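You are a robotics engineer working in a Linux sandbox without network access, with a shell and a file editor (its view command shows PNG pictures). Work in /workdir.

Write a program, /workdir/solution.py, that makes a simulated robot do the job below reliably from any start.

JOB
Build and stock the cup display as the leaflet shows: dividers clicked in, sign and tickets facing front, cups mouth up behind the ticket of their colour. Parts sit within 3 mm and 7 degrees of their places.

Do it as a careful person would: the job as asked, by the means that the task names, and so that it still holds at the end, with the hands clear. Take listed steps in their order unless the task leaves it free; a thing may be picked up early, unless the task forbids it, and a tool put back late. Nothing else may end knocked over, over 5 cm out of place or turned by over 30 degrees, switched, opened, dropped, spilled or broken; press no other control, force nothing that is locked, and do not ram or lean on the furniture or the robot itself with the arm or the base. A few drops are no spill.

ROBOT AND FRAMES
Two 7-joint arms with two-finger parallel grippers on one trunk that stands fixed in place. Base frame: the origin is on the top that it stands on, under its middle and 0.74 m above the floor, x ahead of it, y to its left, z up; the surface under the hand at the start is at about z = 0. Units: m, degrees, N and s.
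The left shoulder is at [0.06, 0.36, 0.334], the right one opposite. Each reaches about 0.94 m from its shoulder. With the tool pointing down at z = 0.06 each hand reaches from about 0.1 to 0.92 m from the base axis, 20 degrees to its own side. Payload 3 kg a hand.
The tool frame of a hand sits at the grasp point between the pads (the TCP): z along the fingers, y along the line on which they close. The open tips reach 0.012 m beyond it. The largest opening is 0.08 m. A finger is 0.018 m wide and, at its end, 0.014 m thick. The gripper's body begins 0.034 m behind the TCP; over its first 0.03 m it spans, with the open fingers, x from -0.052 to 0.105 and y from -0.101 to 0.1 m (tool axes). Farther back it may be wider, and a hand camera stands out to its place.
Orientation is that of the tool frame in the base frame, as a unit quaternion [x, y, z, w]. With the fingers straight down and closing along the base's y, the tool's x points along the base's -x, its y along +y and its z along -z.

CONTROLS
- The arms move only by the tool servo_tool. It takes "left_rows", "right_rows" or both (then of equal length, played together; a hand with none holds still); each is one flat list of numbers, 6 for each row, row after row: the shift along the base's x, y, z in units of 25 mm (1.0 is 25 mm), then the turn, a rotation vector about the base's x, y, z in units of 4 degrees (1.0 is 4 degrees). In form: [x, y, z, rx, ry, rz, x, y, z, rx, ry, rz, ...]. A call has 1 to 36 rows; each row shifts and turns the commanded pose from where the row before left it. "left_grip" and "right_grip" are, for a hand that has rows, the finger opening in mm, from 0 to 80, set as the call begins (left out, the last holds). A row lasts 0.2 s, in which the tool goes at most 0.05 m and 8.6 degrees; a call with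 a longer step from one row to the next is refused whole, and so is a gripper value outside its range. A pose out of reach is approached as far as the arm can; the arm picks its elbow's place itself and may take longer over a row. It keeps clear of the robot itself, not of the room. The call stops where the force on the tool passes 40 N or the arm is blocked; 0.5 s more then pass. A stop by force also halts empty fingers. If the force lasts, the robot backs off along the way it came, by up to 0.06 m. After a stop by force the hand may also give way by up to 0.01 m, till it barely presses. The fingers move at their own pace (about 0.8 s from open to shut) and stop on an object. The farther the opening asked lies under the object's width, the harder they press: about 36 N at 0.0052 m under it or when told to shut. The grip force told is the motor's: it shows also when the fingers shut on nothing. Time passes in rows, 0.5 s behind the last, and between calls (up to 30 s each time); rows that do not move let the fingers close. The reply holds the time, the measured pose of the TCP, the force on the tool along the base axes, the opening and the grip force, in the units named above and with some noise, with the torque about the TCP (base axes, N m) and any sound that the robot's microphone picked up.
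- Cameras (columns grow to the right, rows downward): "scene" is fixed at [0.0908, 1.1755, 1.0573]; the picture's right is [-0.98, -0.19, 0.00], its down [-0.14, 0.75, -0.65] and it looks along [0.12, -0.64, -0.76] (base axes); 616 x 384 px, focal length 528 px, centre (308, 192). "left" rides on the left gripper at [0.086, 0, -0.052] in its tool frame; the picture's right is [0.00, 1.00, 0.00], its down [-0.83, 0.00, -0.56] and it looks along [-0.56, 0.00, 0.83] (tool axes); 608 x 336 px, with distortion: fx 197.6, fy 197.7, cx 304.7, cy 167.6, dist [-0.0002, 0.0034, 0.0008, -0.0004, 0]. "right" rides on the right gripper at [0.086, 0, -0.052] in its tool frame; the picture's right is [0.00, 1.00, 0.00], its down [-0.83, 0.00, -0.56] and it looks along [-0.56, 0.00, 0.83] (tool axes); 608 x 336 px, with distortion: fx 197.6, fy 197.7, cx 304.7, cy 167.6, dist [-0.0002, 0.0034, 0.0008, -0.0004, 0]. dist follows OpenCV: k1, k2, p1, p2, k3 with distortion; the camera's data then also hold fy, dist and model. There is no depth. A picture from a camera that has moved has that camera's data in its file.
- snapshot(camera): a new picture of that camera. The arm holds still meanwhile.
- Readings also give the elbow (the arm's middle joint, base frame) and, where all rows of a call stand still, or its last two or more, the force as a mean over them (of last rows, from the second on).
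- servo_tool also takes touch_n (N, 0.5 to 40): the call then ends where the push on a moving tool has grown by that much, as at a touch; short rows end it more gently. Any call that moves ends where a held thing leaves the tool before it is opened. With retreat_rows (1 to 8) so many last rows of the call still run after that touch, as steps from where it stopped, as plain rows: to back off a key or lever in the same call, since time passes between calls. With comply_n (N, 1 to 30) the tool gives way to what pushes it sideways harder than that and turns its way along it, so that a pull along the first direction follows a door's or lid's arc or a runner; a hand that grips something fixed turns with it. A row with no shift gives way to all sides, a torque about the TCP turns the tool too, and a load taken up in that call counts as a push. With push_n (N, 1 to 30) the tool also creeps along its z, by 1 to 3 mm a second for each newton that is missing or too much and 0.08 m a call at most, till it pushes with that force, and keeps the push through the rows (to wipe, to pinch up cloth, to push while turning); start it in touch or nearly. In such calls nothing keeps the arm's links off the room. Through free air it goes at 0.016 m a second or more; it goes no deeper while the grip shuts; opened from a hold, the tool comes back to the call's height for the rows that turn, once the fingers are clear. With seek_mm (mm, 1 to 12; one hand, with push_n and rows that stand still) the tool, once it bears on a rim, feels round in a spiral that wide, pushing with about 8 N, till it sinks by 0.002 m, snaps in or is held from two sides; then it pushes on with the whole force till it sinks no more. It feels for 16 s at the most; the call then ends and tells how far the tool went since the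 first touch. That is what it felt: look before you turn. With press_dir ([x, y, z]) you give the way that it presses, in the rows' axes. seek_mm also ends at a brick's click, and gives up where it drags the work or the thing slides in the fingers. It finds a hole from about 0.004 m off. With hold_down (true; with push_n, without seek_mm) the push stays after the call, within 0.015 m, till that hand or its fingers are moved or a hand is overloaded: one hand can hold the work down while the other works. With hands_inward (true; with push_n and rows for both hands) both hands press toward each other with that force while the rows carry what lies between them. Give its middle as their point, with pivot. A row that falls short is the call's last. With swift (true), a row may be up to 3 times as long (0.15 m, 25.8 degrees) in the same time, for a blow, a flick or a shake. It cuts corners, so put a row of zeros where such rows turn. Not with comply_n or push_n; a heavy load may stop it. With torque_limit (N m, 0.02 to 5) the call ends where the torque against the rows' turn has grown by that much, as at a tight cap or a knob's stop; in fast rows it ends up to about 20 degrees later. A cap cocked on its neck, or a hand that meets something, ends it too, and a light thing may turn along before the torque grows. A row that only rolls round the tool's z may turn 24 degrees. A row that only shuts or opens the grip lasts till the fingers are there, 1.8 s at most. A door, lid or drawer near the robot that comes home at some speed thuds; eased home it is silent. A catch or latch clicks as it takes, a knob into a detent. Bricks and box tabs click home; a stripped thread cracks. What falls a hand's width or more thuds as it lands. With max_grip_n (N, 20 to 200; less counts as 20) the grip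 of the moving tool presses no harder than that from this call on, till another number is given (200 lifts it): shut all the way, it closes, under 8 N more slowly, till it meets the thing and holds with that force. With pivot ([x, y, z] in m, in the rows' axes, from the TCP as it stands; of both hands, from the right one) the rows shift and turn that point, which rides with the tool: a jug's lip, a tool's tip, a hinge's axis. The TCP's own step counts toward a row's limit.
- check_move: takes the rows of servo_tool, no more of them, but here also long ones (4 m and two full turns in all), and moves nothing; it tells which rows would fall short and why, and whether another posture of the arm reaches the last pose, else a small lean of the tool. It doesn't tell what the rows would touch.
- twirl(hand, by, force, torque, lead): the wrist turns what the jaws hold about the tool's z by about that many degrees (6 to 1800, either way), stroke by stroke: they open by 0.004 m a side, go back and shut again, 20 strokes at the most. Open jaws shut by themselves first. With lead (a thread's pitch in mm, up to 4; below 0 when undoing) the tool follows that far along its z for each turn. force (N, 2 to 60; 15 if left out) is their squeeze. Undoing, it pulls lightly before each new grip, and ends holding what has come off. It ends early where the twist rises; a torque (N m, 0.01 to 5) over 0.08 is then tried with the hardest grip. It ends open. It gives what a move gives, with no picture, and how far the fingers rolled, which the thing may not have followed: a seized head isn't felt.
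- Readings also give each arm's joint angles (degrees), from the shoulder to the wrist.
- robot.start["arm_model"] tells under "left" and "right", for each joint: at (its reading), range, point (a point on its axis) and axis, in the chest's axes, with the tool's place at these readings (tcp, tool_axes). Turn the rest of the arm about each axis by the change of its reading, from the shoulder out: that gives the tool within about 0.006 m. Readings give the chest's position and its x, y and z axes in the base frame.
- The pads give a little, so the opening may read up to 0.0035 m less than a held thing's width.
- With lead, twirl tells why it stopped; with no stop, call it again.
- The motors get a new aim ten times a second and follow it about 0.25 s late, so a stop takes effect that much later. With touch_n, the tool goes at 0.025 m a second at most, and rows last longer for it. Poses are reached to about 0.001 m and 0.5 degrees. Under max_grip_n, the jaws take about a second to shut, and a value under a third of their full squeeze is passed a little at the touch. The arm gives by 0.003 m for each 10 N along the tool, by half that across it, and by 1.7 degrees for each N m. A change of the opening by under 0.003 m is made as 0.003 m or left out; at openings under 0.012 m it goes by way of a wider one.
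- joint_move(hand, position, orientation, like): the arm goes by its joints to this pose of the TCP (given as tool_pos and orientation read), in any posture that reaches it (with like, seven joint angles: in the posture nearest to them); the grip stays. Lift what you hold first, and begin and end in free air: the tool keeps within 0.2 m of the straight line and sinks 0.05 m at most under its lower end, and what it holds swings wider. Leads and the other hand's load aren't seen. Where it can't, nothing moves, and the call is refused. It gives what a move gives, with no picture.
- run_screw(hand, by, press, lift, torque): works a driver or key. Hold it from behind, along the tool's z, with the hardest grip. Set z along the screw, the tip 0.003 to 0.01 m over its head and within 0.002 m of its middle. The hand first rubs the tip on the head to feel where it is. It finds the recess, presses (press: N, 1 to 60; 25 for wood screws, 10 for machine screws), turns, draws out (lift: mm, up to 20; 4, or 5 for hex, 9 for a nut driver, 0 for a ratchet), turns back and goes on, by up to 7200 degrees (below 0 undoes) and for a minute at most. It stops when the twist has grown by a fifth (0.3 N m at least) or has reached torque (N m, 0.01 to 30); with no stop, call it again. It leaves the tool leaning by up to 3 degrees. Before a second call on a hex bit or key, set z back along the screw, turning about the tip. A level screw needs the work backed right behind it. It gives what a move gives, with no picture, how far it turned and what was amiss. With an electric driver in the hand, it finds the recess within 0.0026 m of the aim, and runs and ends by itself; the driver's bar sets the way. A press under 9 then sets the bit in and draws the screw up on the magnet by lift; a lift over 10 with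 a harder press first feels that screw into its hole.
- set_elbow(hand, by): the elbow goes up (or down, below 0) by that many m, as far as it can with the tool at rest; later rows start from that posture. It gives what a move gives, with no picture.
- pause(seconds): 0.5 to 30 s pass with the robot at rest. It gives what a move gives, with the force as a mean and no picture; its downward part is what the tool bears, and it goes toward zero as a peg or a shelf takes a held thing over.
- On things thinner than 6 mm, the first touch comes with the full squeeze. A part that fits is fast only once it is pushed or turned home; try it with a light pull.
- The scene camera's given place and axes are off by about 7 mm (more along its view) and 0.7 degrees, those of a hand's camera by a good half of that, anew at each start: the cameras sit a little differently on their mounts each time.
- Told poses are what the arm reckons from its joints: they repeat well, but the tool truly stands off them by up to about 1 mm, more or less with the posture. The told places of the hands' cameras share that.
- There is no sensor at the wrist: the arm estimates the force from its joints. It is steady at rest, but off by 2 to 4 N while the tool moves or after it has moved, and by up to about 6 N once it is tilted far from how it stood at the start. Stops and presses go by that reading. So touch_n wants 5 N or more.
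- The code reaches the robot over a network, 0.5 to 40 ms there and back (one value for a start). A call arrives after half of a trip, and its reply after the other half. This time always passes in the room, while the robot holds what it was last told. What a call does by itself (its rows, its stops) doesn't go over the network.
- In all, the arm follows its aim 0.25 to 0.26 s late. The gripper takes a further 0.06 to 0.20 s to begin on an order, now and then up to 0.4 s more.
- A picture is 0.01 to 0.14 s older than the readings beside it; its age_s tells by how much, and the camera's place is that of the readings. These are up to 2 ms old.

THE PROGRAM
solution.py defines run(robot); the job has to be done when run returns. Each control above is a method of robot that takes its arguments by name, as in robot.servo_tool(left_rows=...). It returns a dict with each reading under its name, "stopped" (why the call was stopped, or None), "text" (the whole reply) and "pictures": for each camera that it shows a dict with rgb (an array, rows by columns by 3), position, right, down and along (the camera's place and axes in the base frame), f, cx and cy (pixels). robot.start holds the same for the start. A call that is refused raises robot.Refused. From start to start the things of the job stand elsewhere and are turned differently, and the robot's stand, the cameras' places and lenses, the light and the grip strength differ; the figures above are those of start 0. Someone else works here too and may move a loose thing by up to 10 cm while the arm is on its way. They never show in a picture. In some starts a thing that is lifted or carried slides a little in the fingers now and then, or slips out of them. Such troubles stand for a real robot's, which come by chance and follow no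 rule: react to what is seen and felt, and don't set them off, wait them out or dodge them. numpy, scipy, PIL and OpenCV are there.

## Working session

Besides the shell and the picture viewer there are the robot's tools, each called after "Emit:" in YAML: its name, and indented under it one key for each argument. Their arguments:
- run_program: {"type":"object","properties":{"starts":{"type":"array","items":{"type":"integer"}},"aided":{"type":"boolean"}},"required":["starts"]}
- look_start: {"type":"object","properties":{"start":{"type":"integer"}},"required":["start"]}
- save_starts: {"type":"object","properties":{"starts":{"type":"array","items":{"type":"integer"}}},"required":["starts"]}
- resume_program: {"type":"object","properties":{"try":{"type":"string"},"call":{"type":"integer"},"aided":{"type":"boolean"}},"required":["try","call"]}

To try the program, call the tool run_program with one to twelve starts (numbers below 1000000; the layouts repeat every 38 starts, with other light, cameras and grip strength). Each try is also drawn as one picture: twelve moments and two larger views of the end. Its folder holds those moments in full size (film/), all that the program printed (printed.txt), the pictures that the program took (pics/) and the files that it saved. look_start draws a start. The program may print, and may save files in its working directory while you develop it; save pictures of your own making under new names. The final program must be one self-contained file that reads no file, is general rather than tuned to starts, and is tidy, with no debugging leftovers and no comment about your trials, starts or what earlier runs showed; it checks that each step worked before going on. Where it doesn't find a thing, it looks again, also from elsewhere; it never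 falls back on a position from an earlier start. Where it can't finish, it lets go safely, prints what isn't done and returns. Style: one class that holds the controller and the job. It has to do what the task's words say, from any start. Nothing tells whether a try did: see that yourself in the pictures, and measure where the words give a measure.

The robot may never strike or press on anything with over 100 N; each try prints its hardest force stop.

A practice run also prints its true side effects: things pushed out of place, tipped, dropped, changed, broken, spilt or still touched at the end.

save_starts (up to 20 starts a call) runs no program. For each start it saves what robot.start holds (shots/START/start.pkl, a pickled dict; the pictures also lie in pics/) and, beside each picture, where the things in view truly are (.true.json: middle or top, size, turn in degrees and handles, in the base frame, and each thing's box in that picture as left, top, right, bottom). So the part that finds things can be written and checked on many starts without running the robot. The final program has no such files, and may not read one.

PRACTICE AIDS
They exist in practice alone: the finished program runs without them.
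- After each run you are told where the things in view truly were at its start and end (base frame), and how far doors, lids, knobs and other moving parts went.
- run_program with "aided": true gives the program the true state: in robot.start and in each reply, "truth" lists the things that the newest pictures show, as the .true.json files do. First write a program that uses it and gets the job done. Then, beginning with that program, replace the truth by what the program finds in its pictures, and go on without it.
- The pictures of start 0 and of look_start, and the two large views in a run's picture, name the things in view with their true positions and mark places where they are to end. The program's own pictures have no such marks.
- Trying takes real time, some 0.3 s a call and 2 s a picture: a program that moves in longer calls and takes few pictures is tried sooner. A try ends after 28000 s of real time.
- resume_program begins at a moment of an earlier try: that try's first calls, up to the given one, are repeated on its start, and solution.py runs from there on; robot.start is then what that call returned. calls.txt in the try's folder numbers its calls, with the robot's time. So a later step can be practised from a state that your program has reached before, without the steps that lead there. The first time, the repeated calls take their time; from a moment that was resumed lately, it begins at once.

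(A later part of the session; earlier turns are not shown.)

```bash
cd /workdir; cat src/e_motion.py src/f_look.py
```

```text
class CupDisplay:
    """The controller and the job."""

    def __init__(self, robot):
        self.robot = robot
        self.now = robot.start
        self.aim = {hand: self.tool(hand) for hand in HANDS}
        self.load = dict.fromkeys(HANDS)
        self.mounts = dict.fromkeys(HANDS, CAMERA)
        self.tray = self.rack = self.at_work = None
        self.things, self.lost, self.places, self.shunned, self.known, self.last_had = [], [], [], [], {}, {}
        self.snapped, self.just_looked, self.last_goal, self.berth = False, False, None, 0.0
        self.fixtures = [TABLE, *WALLS, *NOT_YET_SEEN]
        self.random = np.random.default_rng(0)

    # ------------------------------------------------------------ readings

    def tool(self, hand):
        return frame(self.now[f"{hand}_tool_pos"], Rotation.from_quat(self.now[f"{hand}_orientation"]).as_matrix())

    def joints(self, hand):
        return np.radians(READING_SIGN * np.array(self.now[f"{hand}_joint angles"]) + READING_ZERO)

    def opening(self, hand):
        return self.now[f"{hand}_width"]

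    # ------------------------------------------------------------ short straight moves

    def servo(self, hand, *poses, pace=0.03, rest=0, opening=None, **options):
        """Leads the tool through the poses at `pace` metres a row. False if it was stopped on the way."""
        rows, last = [], self.aim[hand]
        for pose in poses:
            move, spin = step_between(last, pose)
            count = int(np.ceil(max(norm(move) / pace, norm(spin) / min(8, 400 * pace), 1)))
            rows += [np.r_[move / 0.025, spin / 4] / count] * count
            last = pose
        rows += [np.zeros(6)] * rest
        if opening is not None:
            options[f"{hand}_grip"] = float(np.clip(opening / MM, 0, 80))
        for first in range(0, len(rows), 36):
            options[f"{hand}_rows"] = np.concatenate(rows[first:first + 36]).tolist()
            self.now = self.robot.servo_tool(**options)
            self.snapped |= any(line.startswith("heard") and "snap" in line for line in self.now["text"].splitlines())
            if self.now["stopped"] or "out of reach" in self.now["text"]:
                self.berth = min(self.berth + 2 * MM * ("robot's body" in self.now["text"]), 8 * MM)
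                self.aim[hand] = self.tool(hand)
                return False
        self.aim[hand] = self.tool(hand) if "push_n" in options else last
        return True

    def set_opening(self, hand, opening, **options):
        """Moves the fingers and waits for them. A small change, which they would leave out, goes by way of a wider one."""
        if 0 < opening < 0.07 and 0.5 * MM < abs(self.opening(hand) - opening) < 3.5 * MM and not self.load[hand]:
            self.set_opening(hand, opening + 8 * MM)
        self.servo(hand, rest=1, opening=opening, **options)
        for _ in range(4):
            before = self.opening(hand)
            if opening > 0 and abs(before - opening) < 1.5 * MM:
                return
            self.servo(hand, rest=1)
            if abs(self.opening(hand) - before) < 0.3 * MM:
                return

    # ------------------------------------------------------------ keeping clear

    def solids(self, without=()):
        held = [load.item for load in self.load.values() if load]
        standing = [item for item in self.things if not any(item is other for other in (*without, *held))]
        stray_sign = [post(*self.last_had["sign"], 0, 0.17, 0.125)] if "sign" in self.last_had else []
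        return self.fixtures + stray_sign + [row for item in standing for row in solids_of(item)]

    def on_tool(self, hand):
        load = self.load[hand]
        spheres = hand_spheres(self.opening(hand))
        return np.vstack([spheres, part_spheres(load.item.kind, load.pose)]) if load else spheres

    def slack(self, hand, joints, on_tool, solids, margin, other_joints=None):
        """How much more room each posture has than it needs."""
        centres, radii = arm_spheres(hand, joints, on_tool)
        other = OTHER[hand]
        others, other_radii = arm_spheres(
            other, self.joints(other) if other_joints is None else other_joints, self.on_tool(other))
        low, high = centres.min((0, 1)) - 0.16, centres.max((0, 1)) + 0.16
        near = ((others[0] > low) & (others[0] < high)).all(1)
        shoulder, forearm, riding = slice(0, 10), slice(22, 28), slice(len(LINK_SPHERES), None)
        margins = np.r_[np.full(len(LINK_SPHERES), ARM_MARGIN), np.full(len(on_tool), margin)]
        free, sizes = centres[:, 10:], radii[10:]
        return np.min([
            (solid_gaps(free, sizes, solids) - margins[10:]).min(1),
            solid_gaps(free, sizes, ROBOT_SOLIDS).min(1) - self.berth,
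            sphere_gaps(centres, radii, others[0, near], other_radii[near]) - ARM_MARGIN,
            sphere_gaps(centres[:, 22:], radii[22:], centres[:, shoulder], radii[shoulder]) - ARM_MARGIN,
            sphere_gaps(centres[:, riding], radii[riding], centres[:, forearm], radii[forearm]) - ARM_MARGIN], 0)

    def posture_for(self, hand, poses, on_tool, solids, margin, other_joints=None):
        """The easiest posture at the last pose from which the tool can go straight along the poses."""
        joints = postures(hand, poses[0])
        joints = joints[(limit_gap(joints) > 0.05) & (joints[:, 3] < -0.7)]
        cost = (0.25 * joints[:, 2] ** 2 + 0.15 * joints[:, 4] ** 2 + 2 * np.exp(-limit_gap(joints) / 0.15)
                + 0.15 * np.abs(joints - self.joints(hand)) @ JOINT_LEVER)
        order = np.argsort(cost)
        for batch in (order[:8:2], order[8::max(1, len(order) // 24)]):
            kept, price = joints[batch], cost[batch]
            for index, pose in enumerate(poses):
                if len(kept) and index:
                    kept, arrived = follow(hand, kept, pose)
                    good = arrived & (limit_gap(kept) > 0.04) & (kept[:, 3] < -0.65)
                    kept, price = kept[good], price[good]
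                if len(kept):
                    slack = self.slack(hand, kept, on_tool, solids, margin, other_joints)
                    kept, price = kept[slack > 0], (price + 0.3 * np.exp(-np.abs(slack) / 0.005))[slack > 0]
            if len(kept):
                return SimpleNamespace(joints=kept[price.argmin()], cost=price.min())
        return None

    # ------------------------------------------------------------ long moves

    def route(self, hand, goal):
        """Postures that lead to the goal through free air."""
        start, on_tool, solids = self.joints(hand), self.on_tool(hand), self.solids() + [LOW_THINGS]
        ends = np.array([start, goal])
        tight = np.minimum(self.slack(hand, ends, on_tool, solids, TRAVEL_MARGIN), 0) - 2 * MM

        def length(a, b):
            return np.abs(a - b) @ JOINT_LEVER

        def roomy(joints):
            needed = np.minimum((tight + 0.05 * length(joints[:, None], ends)).min(1), 0)
            return self.slack(hand, joints, on_tool, solids, TRAVEL_MARGIN) >= needed

        def advance(origin, target):
            """The last free posture on the straight way to the target."""
            way = np.linspace(origin, target, int(length(origin, target) / 0.03) + 2)
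            for first in range(1, len(way), 16):
                free = roomy(way[first:first + 16])
                if not free.all():
                    return way[max(first + free.argmin() - 2, 0)]
            return target

        def grow(tree, target):
            """Extends a tree of ways toward the target and returns the new way."""
            nearest = tree[length(np.array([way[-1] for way in tree]), target).argmin()]
            end = advance(nearest[-1], target)
            if length(end, nearest[-1]) < 1e-6:
                return nearest
            middle = (nearest[-1] + end) / 2
            tree += [nearest + [middle], nearest + [middle, end]]
            return tree[-1]

        def straightened(way):
            last = next(k for k in range(len(way) - 1, 0, -1) if k == 1 or advance(way[0], way[k]) is way[k])
            return [way[last]] + (straightened(way[last:]) if last < len(way) - 1 else [])

        trees = [[start]], [[goal]]
        for attempt in range(500):
            side = attempt % 2
            if attempt == 0:
                target = start
            elif attempt < 7:
                rise = shift(0.02 * ((attempt - 1) // 2), 0, 0.07 * ((attempt + 1) // 2))
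                target = follow(hand, ends[side], rise @ tool_pose(hand, ends[side]), 6)[0][0]
            else:
                blend = self.random.dirichlet((0.5, 0.5, 0.5)) @ [start, goal, RAISED]
                target = blend + self.random.normal(0, min(0.2 + attempt / 150, 0.9), 7)
            way = grow(trees[side], np.clip(target, JOINT_LOW + 0.04, JOINT_HIGH - 0.04) if attempt else start)
            back = grow(trees[1 - side], way[-1])
            if length(way[-1], back[-1]) < 1e-6:
                whole = way + back[-2::-1]
                return straightened(whole[::-1] if side else whole)
        raise RuntimeError(f"no free way for the {hand} arm")

    def joint_step(self, hand, start, goal):
        """One straight move in the joints, cut in two where it would swing wide or is refused."""
        pose = tool_pose(hand, goal)
        way = link_frames(hand, np.linspace(start, goal, 13))[1][:, -1]
        if (norm(way - np.linspace(way[0], way[-1], 13)).max() < 0.12
                and way[:, 2].min() > min(way[0, 2], way[-1, 2]) - 0.03):
            with contextlib.suppress(self.robot.Refused):
                self.now = self.robot.joint_move(
                    hand=hand, position=pose[:3, 3].tolist(),
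                    orientation=Rotation.from_matrix(pose[:3, :3]).as_quat().tolist(),
                    like=((np.degrees(goal) - READING_ZERO) * READING_SIGN).tolist())
                return self.check_arrival(hand, pose)
        if np.abs(goal - start).max() < 0.15:
            self.servo(hand, pose)
            return self.check_arrival(hand, pose)
        self.joint_step(hand, start, (start + goal) / 2)
        self.joint_step(hand, (start + goal) / 2, goal)

    def check_arrival(self, hand, pose):
        arrived = not self.now["stopped"] and norm(self.tool(hand)[:3, 3] - pose[:3, 3]) < 4 * MM
        self.aim[hand] = pose if arrived else self.tool(hand)
        if not arrived:
            self.check_load(hand)
            raise RuntimeError(f"the {hand} arm was stopped on its way")

    def travel(self, hand, goal):
        self.last_goal = hand, tool_pose(hand, goal)
        if np.abs(goal - self.joints(hand)).max() > 0.02:
            for joints in self.route(hand, goal):
                self.joint_step(hand, self.joints(hand), joints)

    def park(self, hand):
        if np.abs(RAISED - self.joints(hand)).max() > 0.1:
            self.travel(hand, RAISED)

    def go_to(self, hand, pose):
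        """Takes the tool to a pose in free air. False if no posture reaches it."""
        on_tool = self.on_tool(hand) if self.load[hand] else hand_spheres(0.08)
        found = self.posture_for(hand, [pose], on_tool, self.solids() + [LOW_THINGS], TRAVEL_MARGIN, RAISED)
        if found:
            self.park(OTHER[hand])
            try:
                self.travel(hand, found.joints)
            except RuntimeError:
                return False
        return bool(found)

    # ------------------------------------------------------------ looking

    def look(self, hand):
        self.servo(hand, rest=1)
        picture = self.robot.snapshot(camera=hand)["pictures"][hand]
        return view_of(hand, picture, self.tool(hand), self.mounts[hand], self.opening(hand), self.on_tool(hand))

    def look_from(self, poses, hands=HANDS, enough=np.inf):
        """Pictures from those of the tool poses that an empty hand reaches, the nearer hand first."""
        views = []
        for pose in poses:
            for hand in sorted(hands, key=lambda hand: pose[1, 3] * MIRROR[hand][1]):
                if len(views) < enough and not self.load[hand] and self.go_to(hand, pose):
                    self.set_opening(hand, 0.08)
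                    views.append(self.look(hand))
                    break
        return views

    def look_over_bench(self, azimuth=0):
        spots = [(0.49, y) for y in (0.1, 0.3, 0.5, 0.7)] + [(0.3, y) for y in (0.7, 0.5, 0.3, 0.1, -0.1, -0.3, -0.5)]
        spots += [(0.49, y) for y in (-0.5, -0.3, -0.1)]
        return self.look_from([looking_at(x, y, azimuth) for x, y in spots])

    def look_round(self, x, y):
        poses = [looking_at(x + dx, y + dy, azimuth, 12, 0.36) for azimuth in (0, 60, -60)
                 for dx, dy in ((0, 0.09), (0, -0.09), (0.1, 0))]
        return self.look_from(poses, enough=3)

    def look_closely(self, x, y):
        return self.look_from([looking_at(x, y, azimuth, 32, 0.22) for azimuth in (90, -90, 0, 45, -45, 135, -135)], enough=3)

    def find_tray(self, views):
        """Adds close views of what looks most like the tray and calibrates the cameras on it. Its pose, if it is the tray."""
        def align():
            for hand in {view.hand for view in views}:
                align_by_pads([view for view in views if view.hand == hand])

        align()
        model = looks("tray")
        for _, pose in candidates(views, model.sought, *BENCH, model.yaws, 1):
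            for hand in HANDS[::-1]:
                poses = [looking_at(*pose[:2, 3], azimuth, lean, distance)
                         for lean, distance in ((20, 0.3), (35, 0.33)) for azimuth in (90, -90, 0, 45, -45, 120)]
                views += self.look_from(poses, [hand], enough=3)
            align()
            mounts, pose = calibrated(views, pose)
            if all(support([view for view in views if view.hand == hand], model.edges, pose)[0] > 0.5 for hand in HANDS):
                self.mounts = mounts
                return pose
        return None

    def survey(self):
        """Finds the tray, how the cameras sit, the parts, and what else the arms must keep off."""
        views = []
        for azimuth in (0, 45, -45):
            views += self.look_over_bench(azimuth)
            if (pose := self.find_tray(views)) is not None:
                break
        else:
            raise RuntimeError("the tray is nowhere to be seen")
        self.tray, self.at_work = thing("tray", pose), pose[:2, 3]
        self.things, self.places = [self.tray], places_in(pose)
        self.take_stock(views, *BENCH)
        if self.missing():
            views += self.look_over_bench(30)
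            self.take_stock(views, *BENCH)
        self.fixtures = [TABLE, *WALLS, *self.obstacles(views)]

    def obstacles(self, views):
        """The leaflets on their stands and the tall things of other jobs."""
        feet = []
        for fit in sightings(views, "leaflet", (self.tray.pose[0, 3] + 0.15, BENCH[0][1]), BENCH[1], 12):
            if all(norm(fit.pose[:3, 3] - foot[:3, 3]) > 0.4 for foot in feet):
                feet.append(fit.pose)
        found = [leaflet_solid(foot) for foot in feet] or NOT_YET_SEEN[1:]
        columns = columns_over(views, *BENCH)
        known = found + [row for item in self.things for row in solids_of(item)]
        strange = solid_gaps(columns * (1, 1, 0) + (0, 0, 0.01), 0.0, known) > 0.022
        return found + [post(x, y, 0, height + 0.015, 0.012) for x, y, height in columns[strange]]

    # ------------------------------------------------------------ keeping track of the parts

    def missing(self):
        return [kind for kind, count in KIT.items() if sum(item.kind == kind for item in self.things) < count]

    def take_stock(self, views, low, high):
        """Replaces what is known of the loose things between two corners of the table by what the views show."""
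        def stays(item):
            x, y = (item.stand or item).pose[:2, 3]
            return item.place or item.kind in ("tray", "holder") or not (low[0] < x < high[0] and low[1] < y < high[1])

        doubtful = [item for item in self.things if not stays(item)] + self.lost
        self.things, self.lost = [item for item in self.things if stays(item)], []
        for item in doubtful:
            if item.kind in KIT and not item.stand and (fit := measured(views, guise_of(item), item.pose)).share > 0.6:
                item.pose = fit.pose
                self.things.append(item)
        if not any(item is self.rack for item in self.things):
            for fit in sightings(views, "rack", low, high, 2)[:1]:
                self.read_rack(views, fit.pose)
        for kind, guises in (("sign", ["sign"]), ("cup", ["cup"]), ("divider", ["divider", "lying divider"])):
            fits = [fit for guise in guises if kind in self.missing() for fit in sightings(views, guise, low, high, 3 * KIT[kind])]
            for fit in sorted(fits, key=lambda fit: -fit.merit):
                if kind in self.missing() and self.unclaimed(fit.pose, (kind, "tray")):
                    self.note(views, thing(kind, fit.pose))

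    def unclaimed(self, pose, kinds):
        """Whether no known thing of these kinds stands where a part is sighted."""
        others = [row for item in self.things if item.kind in kinds for row in solids_of(item)]
        return solid_gaps(np.array([[*pose[:2, 3], 8 * MM]]), 0.0, [WALLS[0], *others])[0] > 4 * MM

    def note(self, views, item):
        """Adds a sighted part to the known things, the right way round."""
        if item.kind == "cup":
            item.colour = colour_of(views, item.pose)
        if item.kind == "ticket":
            item.pose = label_out(views, item.pose)
        if item.kind == "divider" and upright(item) and item.pose[0, 0] < 0:
            item.pose = measured(views, "divider", item.pose @ turn("z", 180)).pose
        if item.kind == "sign" and self.unclaimed(item.pose, ["tray"]):
            foot = apply(item.pose, (0, 0, -SIZE["sign"][2] / 2))
            self.things = [other for other in self.things if other.kind != "holder"]
            self.things.append(thing("holder", planar(*foot[:2], yaw_of(item.pose))))
        if item.kind != "cup" or item.colour:
            self.things.append(item)

    def search_fallen(self, kind, spot):
        """Looks for a lost part round the spot where it was last had: from afar, then closely at what may be it."""
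        had = [item.colour for item in self.things if item.kind == kind]
        colour = next(colour for colour in LANES if colour not in had) if kind == "ticket" else None
        name, tried = guise_of(thing(kind, np.eye(4), colour)), []
        for lead in fallen_sightings(self.look_round(*spot), name, spot, 0.14):
            where = lead.pose[:2, 3]
            if len(tried) < 4 and self.unclaimed(lead.pose, KIT) and all(norm(where - other) > 0.03 for other in tried):
                tried.append(where)
                views = self.look_closely(*where) or self.look_round(*where)
                for fit in fallen_sightings(views, name, where, 0.035):
                    if fit.merit > 0.55 and self.unclaimed(fit.pose, KIT):
                        return self.note(views, thing(kind, fit.pose, colour))

    def read_rack(self, views, pose):
        """Notes the rack and the cards in it. The tickets' prices face away from the stops."""
        def tickets(pose):
            shares = [{colour: measured(views, f"{colour} ticket", pose @ slot, (2, 1.5)).share for colour in LANES}
                      for slot in RACK_SLOTS["ticket"]]
            return [(max(share, key=share.get), pose @ slot)
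                    for slot, share in zip(RACK_SLOTS["ticket"], shares) if max(share.values()) > 0.4]

        pose = max(pose, pose @ turn("z", 180), key=lambda pose: len(tickets(pose)))
        home = self.rack.home if self.rack and norm(self.rack.home[:3, 3] - pose[:3, 3]) < 0.05 else pose
        self.rack = thing("rack", pose)
        self.rack.home = home
        self.things += [self.rack, *(thing("ticket", slot, colour, self.rack) for colour, slot in tickets(pose))]
        stops = sorted((measured(views, "stop", pose @ slot, (1.5,)).share, index) for index, slot in enumerate(RACK_SLOTS["stop"]))
        for share, index in stops[::-1]:
            if share > 0.3 and "stop" in self.missing():
                self.things.append(thing("stop", pose @ RACK_SLOTS["stop"][index], stand=self.rack))

    def look_again(self, hand, item):
        """Measures a part anew from just above it, with the camera of the hand that is to take it."""
        views = [self.look(hand)]
        whole = item.stand or item
        edges = np.vstack([moved(looks(guise_of(other)).edges, inverse(whole.pose) @ other.pose)
                           for other in self.things if other is whole or other.stand is whole])
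        pose = fitted(views, edges, whole.pose, freedom_of(whole.kind, whole.pose), (6, 4, 3, 2, 1.5))
        just_seen, self.just_looked = self.just_looked, False
        if support(views, edges, pose)[0] > 0.35:
            self.move_stand(whole, pose)
        elif not just_seen:
            raise RuntimeError(f"a {item.kind} does not show where it was")

    def check_placed(self, hand, item):
        """Whether a part that was just let go stands where it should. The depth felt in its slot vouches for a clear one."""
        if item.kind in ("divider", "stop"):
            return True
        guesses, edges = [item.pose], looks(guise_of(item)).edges
        freedom = np.eye(6)[:, (0, 1, 4)] * (1, 1, 30) if item.kind == "ticket" else freedom_of(item.kind, item.pose)
        if item.kind == "sign":
            foot = shift(z=SIZE["sign"][2] / 2)
            guesses = [item.pose @ inverse(foot) @ turn("x", lean) @ foot for lean in range(-6, 7, 2)]
        for thorough in (item.kind == "sign", True):
            views = self.look_round(*item.pose[:2, 3]) if thorough else [self.look(hand)]
            pose = max((fitted(views, edges, guess, freedom, (5, 3, 2, 1.5)) for guess in guesses),
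                       key=lambda pose: support(views, edges, pose)[1])
            if support(views, edges, pose)[0] > 0.35:
                break
        else:
            raise RuntimeError(f"a {item.kind} is not where it was let go")
        off, askew = step_between(item.pose, pose)
        true = norm(off) < TOLERANCE[item.kind] and norm(askew) < 5
        if item.kind != "ticket" or not true:
            item.pose = pose
        return true

    def review_cups(self):
        """Looks over the display and takes the cups that no longer stand true off the list of what is done."""
        views, displaced = self.look_round(*self.tray.pose[:2, 3]), False
        for place in self.places:
            if views and place.kind == "cup" and (item := place.item):
                fit = measured(views, "cup", item.pose, (5, 3, 2, 1.5))
                if fit.share < 0.35 or norm(fit.pose[:3, 3] - place.pose[:3, 3]) > 1.2 * TOLERANCE["cup"]:
                    item.pose, item.place, place.item, displaced = fit.pose, None, None, True
        return displaced
```

```bash
cd /workdir; cat src/g_handle.py src/h_insert.py
```

```text
    # ------------------------------------------------------------ choosing a grasp

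    def approach(self, hand, item, stages, clearance):
        """The posture above the last of some low tool poses, each with its opening, from which the hand reaches all."""
        key = (hand, id(item), *((np.round(tool, 4) + 0.0).tobytes() for tool, _ in stages), stages[0][1])
            if id(item) not in self.known:
                self.known[id(item)] = np.array(self.solids(without=[item]))
            self.known[key] = self.search_approach(hand, stages, self.known[id(item)], LIFT[item.kind], clearance)

    def search_approach(self, hand, stages, solids, lift, clearance):
        gap = FAR
        for tool, opening in stages:
            spheres = hand_spheres(opening)
            centres = np.array([apply(shift(z=up) @ tool, spheres[:, :3]) for up in (0, 0.008, 0.02)])
            gap = min(gap, solid_gaps(centres, spheres[:, 3], solids).min() - clearance)
            if gap < 0 or solid_gaps(centres, spheres[:, 3], ROBOT_SOLIDS).min() < self.berth:
                return None
        poses = [tool for tool, _ in stages]
        poses += [shift(z=share * lift) @ poses[-1] for share in (0.5, 1)]
        found = self.posture_for(hand, poses, BODY_SPHERES, solids, -0.01, RAISED)
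        if found:
            found.cost += np.exp(-gap / (2 * MM))
            found.cost += 2 * sum(hand == other and np.abs(pose - poses[-1]).max() < 0.05 for other, pose in self.shunned)
        return found

    def way_to_take(self, hand, item, hold):
        clearance = min(1 * MM, (hold.opening - hold.width) / 2 - 1.5 * MM) if upright(item) else -0.5 * MM
        return self.approach(hand, item, [(item.pose @ hold.pose, hold.opening)], clearance)

    def way_to_leave(self, hand, item, hold, place):
        """The cheapest way to leave the part at the place: its end pose, its leading side and the posture above."""
        ways, opening = [], hold.release if place.slotted or item.kind == "cup" else hold.width + 16 * MM
        for end, side in itertools.product(alike(item.kind, place.pose), hold.sides if place.slotted else (0,)):
            stages = [(shift(z=hold.drop * abs(side)) @ end @ hold.pose, opening)]
            if side:
                entries = [pitched(item.kind, side, along, 0, sink, ENTRY_PITCH[item.kind])
                           for along, sink in ((0, 4 * MM), (RIM_TOUCH, 2.5 * MM))]
                stages += [(end @ entry @ hold.pose, hold.width) for entry in entries]
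            if side and item.kind == "divider":
                stages.insert(0, (fingertip_on(end, hold), 0))
            way = self.approach(hand, item, stages, -0.5 * MM if hold.drop else 0.5 * MM)
            if way:
                ways.append(SimpleNamespace(hand=hand, hold=hold, end=end, side=side, opening=opening, **vars(way)))
        return min(ways, key=lambda way: way.cost, default=None)

    def plan_transfer(self, item, place, bound=np.inf):
        """The cheapest way in which one hand takes an upright part and leaves it at the place."""
        best = None
        for hold, hand in itertools.product(grasps_from_above(item.kind) if upright(item) else (), HANDS):
            if hold.cost + 1.0 > bound:
                break
            leave = self.way_to_leave(hand, item, hold, place)
            take = leave and hold.cost + leave.cost < bound and self.way_to_take(hand, item, hold)
            if take and hold.cost + take.cost + leave.cost < bound:
                bound = hold.cost + take.cost + leave.cost
                best = SimpleNamespace(item=item, place=place, hand=hand, hold=hold, joints=take.joints,
                                       meeting=None, leave=leave, cost=bound)
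        return best

    def plan_meeting(self, giver, first, second):
        """Where in the air, and in which postures, one hand can pass a part to the other."""
        taker, solids = OTHER[giver], self.solids() + [LOW_THINGS]
        back, wrist = shift(z=-BACK_OFF), np.array([(0, 0, -0.12, 0.01)])
        for pose in meeting_poses(giver, first, second):
            give = self.posture_for(giver, [pose @ first.pose @ back, pose @ first.pose],
                                    hand_spheres(first.opening), solids, TRAVEL_MARGIN, RAISED)
            take = give and self.posture_for(taker, [pose @ second.pose, pose @ second.pose @ back],
                                             wrist, solids, TRAVEL_MARGIN, give.joints)
            if take and give.cost + take.cost < 2.5:
                return SimpleNamespace(give=give.joints, take=take.joints)
        return None

    def plan_handover(self, item, place, bound=np.inf):
        """A way in which one hand picks up a fallen part and the other takes it over by its top."""
        if upright(item):
            return None
        takes = [(hand, hold, self.way_to_take(hand, item, hold))
                 for hold, hand in itertools.product(grasps_when_fallen(item), HANDS)]
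        takes = sorted((take for take in takes if take[2]), key=lambda take: take[1].cost + take[2].cost)
        for hand, first, take in takes:
            cost = first.cost + take.cost
            for second in grasps_from_above(item.kind) if cost < bound else ():
                leave = hands_apart(first, second) and self.way_to_leave(OTHER[hand], item, second, place)
                meeting = leave and self.plan_meeting(hand, first, second)
                if meeting:
                    return SimpleNamespace(item=item, place=place, hand=hand, hold=first, joints=take.joints,
                                           meeting=meeting, leave=leave, cost=cost)
        return None

    def resting_spots(self, item):
        """Clear spots in and around the tray on which a part can stand for a while."""
        spots = [(x, y, 0) for x, y in ((0.15, -0.08), (0.15, 0), (0.15, 0.08), (0, -0.18), (0, 0.18), (0.08, 0.2), (0, 0.25))]
        spots += [(x, y, SEAT) for y in LANES.values() for x in (-0.03, 0.03)]
        others = self.solids(without=[item])[1:]
        for (x, y, z), yaw in itertools.product(spots, (0, 90, 180, 270)):
            pose = self.tray.pose @ planar(x, y, yaw, z + SIZE[item.kind][2] / 2)
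            spheres = part_spheres(item.kind, shift(z=0.02) @ pose)
            if solid_gaps(spheres[:, :3], spheres[:, 3], others).min() > 10 * MM:
                yield SimpleNamespace(pose=pose, slotted=False)

    def plan_regrasp(self, item, place, bound=np.inf):
        """A way to stand a part on a spot from which it can be taken anew and brought to its place."""
        best, pose = None, item.pose
        for spot in self.resting_spots(item):
            item.pose = spot.pose
            second = self.plan_transfer(item, place, bound - 1.0)
            item.pose = pose
            first = second and (self.plan_transfer if upright(item) else self.plan_handover)(item, spot, bound - second.cost)
            if first:
                best, bound = first, first.cost + second.cost - 0.3
                best.cost += second.cost
        return best

    def ways_to_take(self, item):
        for hold, hand in itertools.product(grasps_from_above(item.kind), HANDS):
            way = self.way_to_take(hand, item, hold)
            if way and way.cost < 3:
                yield SimpleNamespace(item=item, hand=hand, hold=hold, joints=way.joints)

    def move_stand(self, stand, pose):
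        """Notes that a rack or holder now stands elsewhere, with the parts in it."""
        for item in self.things:
            if item.stand is stand:
                item.pose = pose @ inverse(stand.pose) @ item.pose
        stand.pose, self.known = pose, {}

    def plan_drag(self, rack):
        """If a card is out of reach, a way to draw the rack a little by another, so that all are within reach."""
        cards = [item for item in self.things if item.stand is rack]
        self.known, here = {}, rack.pose
        reachable = [card for card in cards if next(self.ways_to_take(card), None)]
        if len(reachable) in (0, len(cards)):
            return None
        handles = [way for card in reachable for way in itertools.islice(self.ways_to_take(card), 4)]
        others, plan = self.solids(without=[rack, *cards])[1:], None
        for distance, angle in itertools.product((0.025, 0.04), (0, 40, -40, 75, -75, 110)):
            step = apply(turn("z", angle), (distance, 0, 0)) + rack.home[:3, 3] - here[:3, 3]
            spheres = part_spheres("rack", frame(step) @ here)
            if not plan and solid_gaps(spheres[:, :3], spheres[:, 3], others).min() > 3 * MM:
                self.move_stand(rack, frame(step) @ here)
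                if all(next(self.ways_to_take(card), None) for card in cards):
                    plan = next((way for way in handles if self.way_to_take(way.hand, way.item, way.hold)), None)
                if plan:
                    plan.step = step
                self.move_stand(rack, here)
        return plan

    def vacant(self, place, item):
        """Whether no other loose part lies on the place."""
        others = [row for other in self.things if other.kind in KIT and not other.place and other is not item
                  for row in solids_of(other)]
        spheres = part_spheres(item.kind, place.pose)
        return solid_gaps(spheres[:, :3], spheres[:, 3], [WALLS[0], *others]).min() > 0

    def open_places(self, kind):
        return [place for place in self.places if place.kind == kind and not place.item]

    def plan_next(self, kind):
        """The plan for the next part of a kind. The middle lane's card should not go in last, for want of room."""
        places = self.open_places(kind)
        if kind in ("stop", "ticket"):
            first = [place for place in places if place.lane == 0 or len(places) != 2]
        else:
            first = places[:1]
        later = [place for place in places if not any(place is other for other in first)]
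        loose = [item for item in self.things if item.kind == kind and not item.place]
        self.known = {}
        for places, (planner, good_enough) in itertools.product(
                (first, later), ((self.plan_transfer, 2), (self.plan_handover, 2), (self.plan_regrasp, 6))):
            best = None
            if planner == self.plan_regrasp:
                middle = np.mean([item.pose[:3, 3] for item in loose] or [np.zeros(3)], 0)
                loose.sort(key=lambda item: norm(item.pose[:3, 3] - middle))
            for place, item in itertools.product(places, loose):
                if item.colour == place.colour and self.vacant(place, item) and not (best and best.cost < good_enough):
                    best = planner(item, place, best.cost if best else np.inf) or best
            if best:
                return best
        raise RuntimeError(f"no way to bring a {kind} to its place")

    # ------------------------------------------------------------ taking and leaving

    def grip(self, hand, item, hold):
        """Shuts the fingers on a part. False if they end at another width than its own."""
        before = self.opening(hand)
        self.set_opening(hand, 0, max_grip_n=hold.force)
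        self.load[hand] = SimpleNamespace(item=item, hold=hold, pose=inverse(hold.pose))
        if not self.holds(hand):
            self.load[hand] = None
            self.set_opening(hand, before)
        return bool(self.load[hand])

    def holds(self, hand):
        width = self.load[hand].hold.width
        return max(width - 12 * MM, width / 2) < self.opening(hand) < width + 2.5 * MM

    def check_load(self, hand):
        if self.load[hand] and not self.holds(hand):
            load, item, self.load[hand] = self.load[hand], self.load[hand].item, None
            self.at_work = self.last_had[item.kind] = (self.tool(hand) @ load.pose)[:2, 3]
            self.things, self.lost = [other for other in self.things if other is not item], [item]
            raise RuntimeError(f"a {item.kind} slipped out of the {hand} hand")

    def rise(self, hand, height):
        self.servo(hand, shift(z=min(height, 0.02)) @ self.aim[hand], pace=5 * MM)
        if height > 0.02:
            self.servo(hand, shift(z=height - 0.02) @ self.aim[hand])

    def reach_down(self, hand, tool, hold):
        """Lowers the open hand round a part. Where the fingers have little room, they feel for the gap."""
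        narrow = hold.opening - hold.width < 4 * MM
        for aside in PROBES if narrow else PROBES[:1]:
            goal = tool @ shift(y=aside)
            if not self.servo(hand, shift(z=0.02 if narrow else 0.035) @ goal, touch_n=12):
                return False
            self.servo(hand, goal, touch_n=5 if narrow else 8, pace=3 * MM)
            if norm(self.tool(hand)[:3, 3] - goal[:3, 3]) < 2.5 * MM:
                return True
            if not self.now["stopped"]:
                return False
            self.rise(hand, 4 * MM)
        return False

    def take_hold(self, plan):
        hand, item, hold = plan.hand, plan.item, plan.hold
        self.at_work = item.pose[:2, 3]
        self.park(OTHER[hand])
        self.set_opening(hand, hold.opening)
        self.travel(hand, plan.joints)
        self.look_again(hand, item)
        reached = self.reach_down(hand, item.pose @ hold.pose, hold)
        if reached and not upright(item) and self.feel(hand, shift(z=-4 * MM) @ self.aim[hand]):
            self.rise(hand, 1 * MM)
        if not (reached and self.grip(hand, item, hold)):
            self.rise(hand, LIFT[item.kind])
            raise RuntimeError(f"the {hand} hand missed a {item.kind}")

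    def pick(self, plan):
        self.take_hold(plan)
        self.rise(plan.hand, LIFT[plan.item.kind])
        self.check_load(plan.hand)

    def drag(self, plan):
        hand, rack = plan.hand, plan.item.stand
        self.take_hold(plan)
        start = self.tool(hand)[:3, 3]
        self.servo(hand, frame(plan.step) @ self.aim[hand], touch_n=12, pace=4 * MM)
        self.move_stand(rack, frame((self.tool(hand)[:3, 3] - start) * (1, 1, 0)) @ rack.pose)
        self.set_opening(hand, plan.hold.release)
        self.load[hand] = None
        self.rise(hand, LIFT[plan.item.kind])

    def hand_over(self, plan):
        giver, taker, second = plan.hand, plan.leave.hand, plan.leave.hold
        self.travel(giver, plan.meeting.give)
        self.check_load(giver)
        self.set_opening(taker, second.wide)
        self.travel(taker, plan.meeting.take)
        tool = self.tool(giver) @ self.load[giver].pose @ second.pose
        taken = self.servo(taker, tool, touch_n=8, pace=5 * MM) and self.grip(taker, plan.item, second)
        leaving = giver if taken else taker
        if taken:
            self.set_opening(giver, plan.hold.opening)
            self.load[giver] = None
        self.servo(leaving, self.aim[leaving] @ shift(z=-BACK_OFF), pace=0.01)
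        self.park(leaving)
        if not taken:
            raise RuntimeError(f"the {taker} hand missed the {plan.item.kind} in the other hand")

    def feel(self, hand, goal):
        """Lowers the tool to the goal. True if it bears on something first, which one more short step has to confirm."""
        while not self.servo(hand, goal, touch_n=5, pace=1.2 * MM):
            here = self.tool(hand)
            if not self.now["stopped"]:
                raise RuntimeError(f"the {hand} arm fell short")
            self.servo(hand, shift(z=-2 * MM) @ here, rest=1)
            self.check_load(hand)
            if here[2, 3] - self.tool(hand)[2, 3] < 1 * MM:
                self.servo(hand, here)
                return True
            if self.tool(hand)[2, 3] < goal[2, 3]:
                break
        return False

    def insert(self, hand, end, side):
        """Sets one lower corner into the slot, slides it to the slot's end, levels the part and lowers it."""
        load = self.load[hand]
        kind, pitch = load.item.kind, ENTRY_PITCH[load.item.kind]

        def tool_at(along, across, sink, pitch=pitch, wag=0.0):
            return end @ pitched(kind, side, along, across, sink, pitch, wag) @ inverse(load.pose)

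        def felt():
            return slot_offsets(kind, side, inverse(end) @ self.tool(hand) @ load.pose)

        # The part may have slid in the fingers: a touch beyond the slot's end tells how low it hangs.
        if not self.servo(hand, tool_at(RIM_TOUCH, 0, -20 * MM), touch_n=12):
            raise RuntimeError(f"the {kind} met something above its slot")
        if self.feel(hand, tool_at(RIM_TOUCH, 0, 2.5 * MM)):
            load.pose = load.pose @ shift(z=felt()[2])
        for across in PROBES:
            self.servo(hand, tool_at(*felt()[:2], -3 * MM), tool_at(-ENTRY_INSET, across, -3 * MM), pace=3 * MM)
            if not self.feel(hand, tool_at(-ENTRY_INSET, across, 4 * MM)) or felt()[2] > 2 * MM:
                break
        else:
            raise RuntimeError(f"the {kind} did not find its slot")
        sink = min(felt()[2] - 0.5 * MM, 3.5 * MM)
        for _ in range(3):
            unhindered = self.servo(hand, tool_at(6.5 * MM, across, sink), touch_n=5, pace=1 * MM)
            if felt()[0] > -1.5 * MM:
                break
        if unhindered and kind != "sign":
            raise RuntimeError(f"the {kind} did not meet the end of its slot")
        along = felt()[0]
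        self.servo(hand, tool_at(along, across, sink, 0), pace=2 * MM)
        if kind == "sign":
            # Left upright it might fall back in its wide slot, so it is leant on the front lip.
            across += 3.2 * MM
            self.servo(hand, tool_at(along, across, sink, 0), pace=2 * MM)
        bottom = SLOT_DEPTH - load.hold.drop
        self.feel(hand, tool_at(along - 0.3 * MM, across, bottom + (0 if load.hold.drop else 3 * MM), 0))
        enough = 3 * MM if kind == "divider" else max(bottom - 4 * MM, 5.5 * MM)
        if felt()[2] > enough:
            return
        # The trailing corner hangs on the slot's lip: it is wagged from side to side under a light push.
        along, across, _ = felt()
        for wag in WAGS:
            self.servo(hand, tool_at(along, across, min(felt()[2] + 2.5 * MM, bottom + MM), 0, wag), pace=1.5 * MM, rest=2)
            if felt()[2] > enough + 0.5 * MM:
                self.feel(hand, tool_at(along, across, bottom, 0))
                return
        raise RuntimeError(f"the {kind} jams in its slot")

    def click_in(self, hand, leave):
        """Presses on a divider with one shut finger, ever harder, until it is heard to snap home."""
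        tool = fingertip_on(leave.end, leave.hold)
        self.set_opening(hand, 0, max_grip_n=200)
        self.servo(hand, shift(z=0.012) @ tool, touch_n=12)
        if self.feel(hand, shift(z=-4 * MM) @ tool):
            touching = min(self.tool(hand), tool, key=lambda pose: pose[2, 3])
            for depth in np.arange(7, 17, 2) * MM:
                if self.snapped or not self.servo(hand, shift(z=-depth) @ touching, pace=2 * MM, rest=2):
                    break
        self.servo(hand, shift(z=0.05) @ tool, pace=0.01)
        if not self.snapped:
            raise RuntimeError("a divider did not click in")

    def set_down(self, hand, end):
        tool = end @ inverse(self.load[hand].pose)
        if not self.servo(hand, shift(z=0.02) @ tool, touch_n=8, pace=0.01):
            raise RuntimeError("the part met something above its place")
        self.feel(hand, shift(z=-3 * MM) @ tool)

    def put(self, leave):
        hand = leave.hand
        item = self.load[hand].item
        self.travel(hand, leave.joints)
        self.at_work = leave.end[:2, 3]
        self.check_load(hand)
        if leave.side:
            self.insert(hand, leave.end, leave.side)
        else:
            self.set_down(hand, leave.end)
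        self.set_opening(hand, leave.opening)
        self.load[hand], item.pose, item.stand = None, leave.end, None
        self.rise(hand, LIFT[item.kind])

    def put_back(self, hand):
        """Frees a hand that could not finish: the part goes back to where it was, or onto a clear spot."""
        item, hold = self.load[hand].item, self.load[hand].hold
        origin = [] if item.stand else [SimpleNamespace(pose=item.pose, slotted=item.kind == "sign")]
        self.known = {}
        for spot in itertools.chain(origin, self.resting_spots(item)):
            if leave := self.way_to_leave(hand, item, hold, spot):
                return self.put(leave)
        raise RuntimeError(f"there is nowhere to leave the {item.kind}")

    def carry_out(self, plan):
        item, leave = plan.item, plan.leave
        self.pick(plan)
        if plan.meeting:
            self.hand_over(plan)
        self.snapped = False
        self.put(leave)
        final = any(plan.place is place for place in self.places)
        if final and item.kind == "divider" and not self.snapped:
            self.click_in(leave.hand, leave)
        if self.check_placed(leave.hand, item) and final:
            plan.place.item, item.place = item, plan.place
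```

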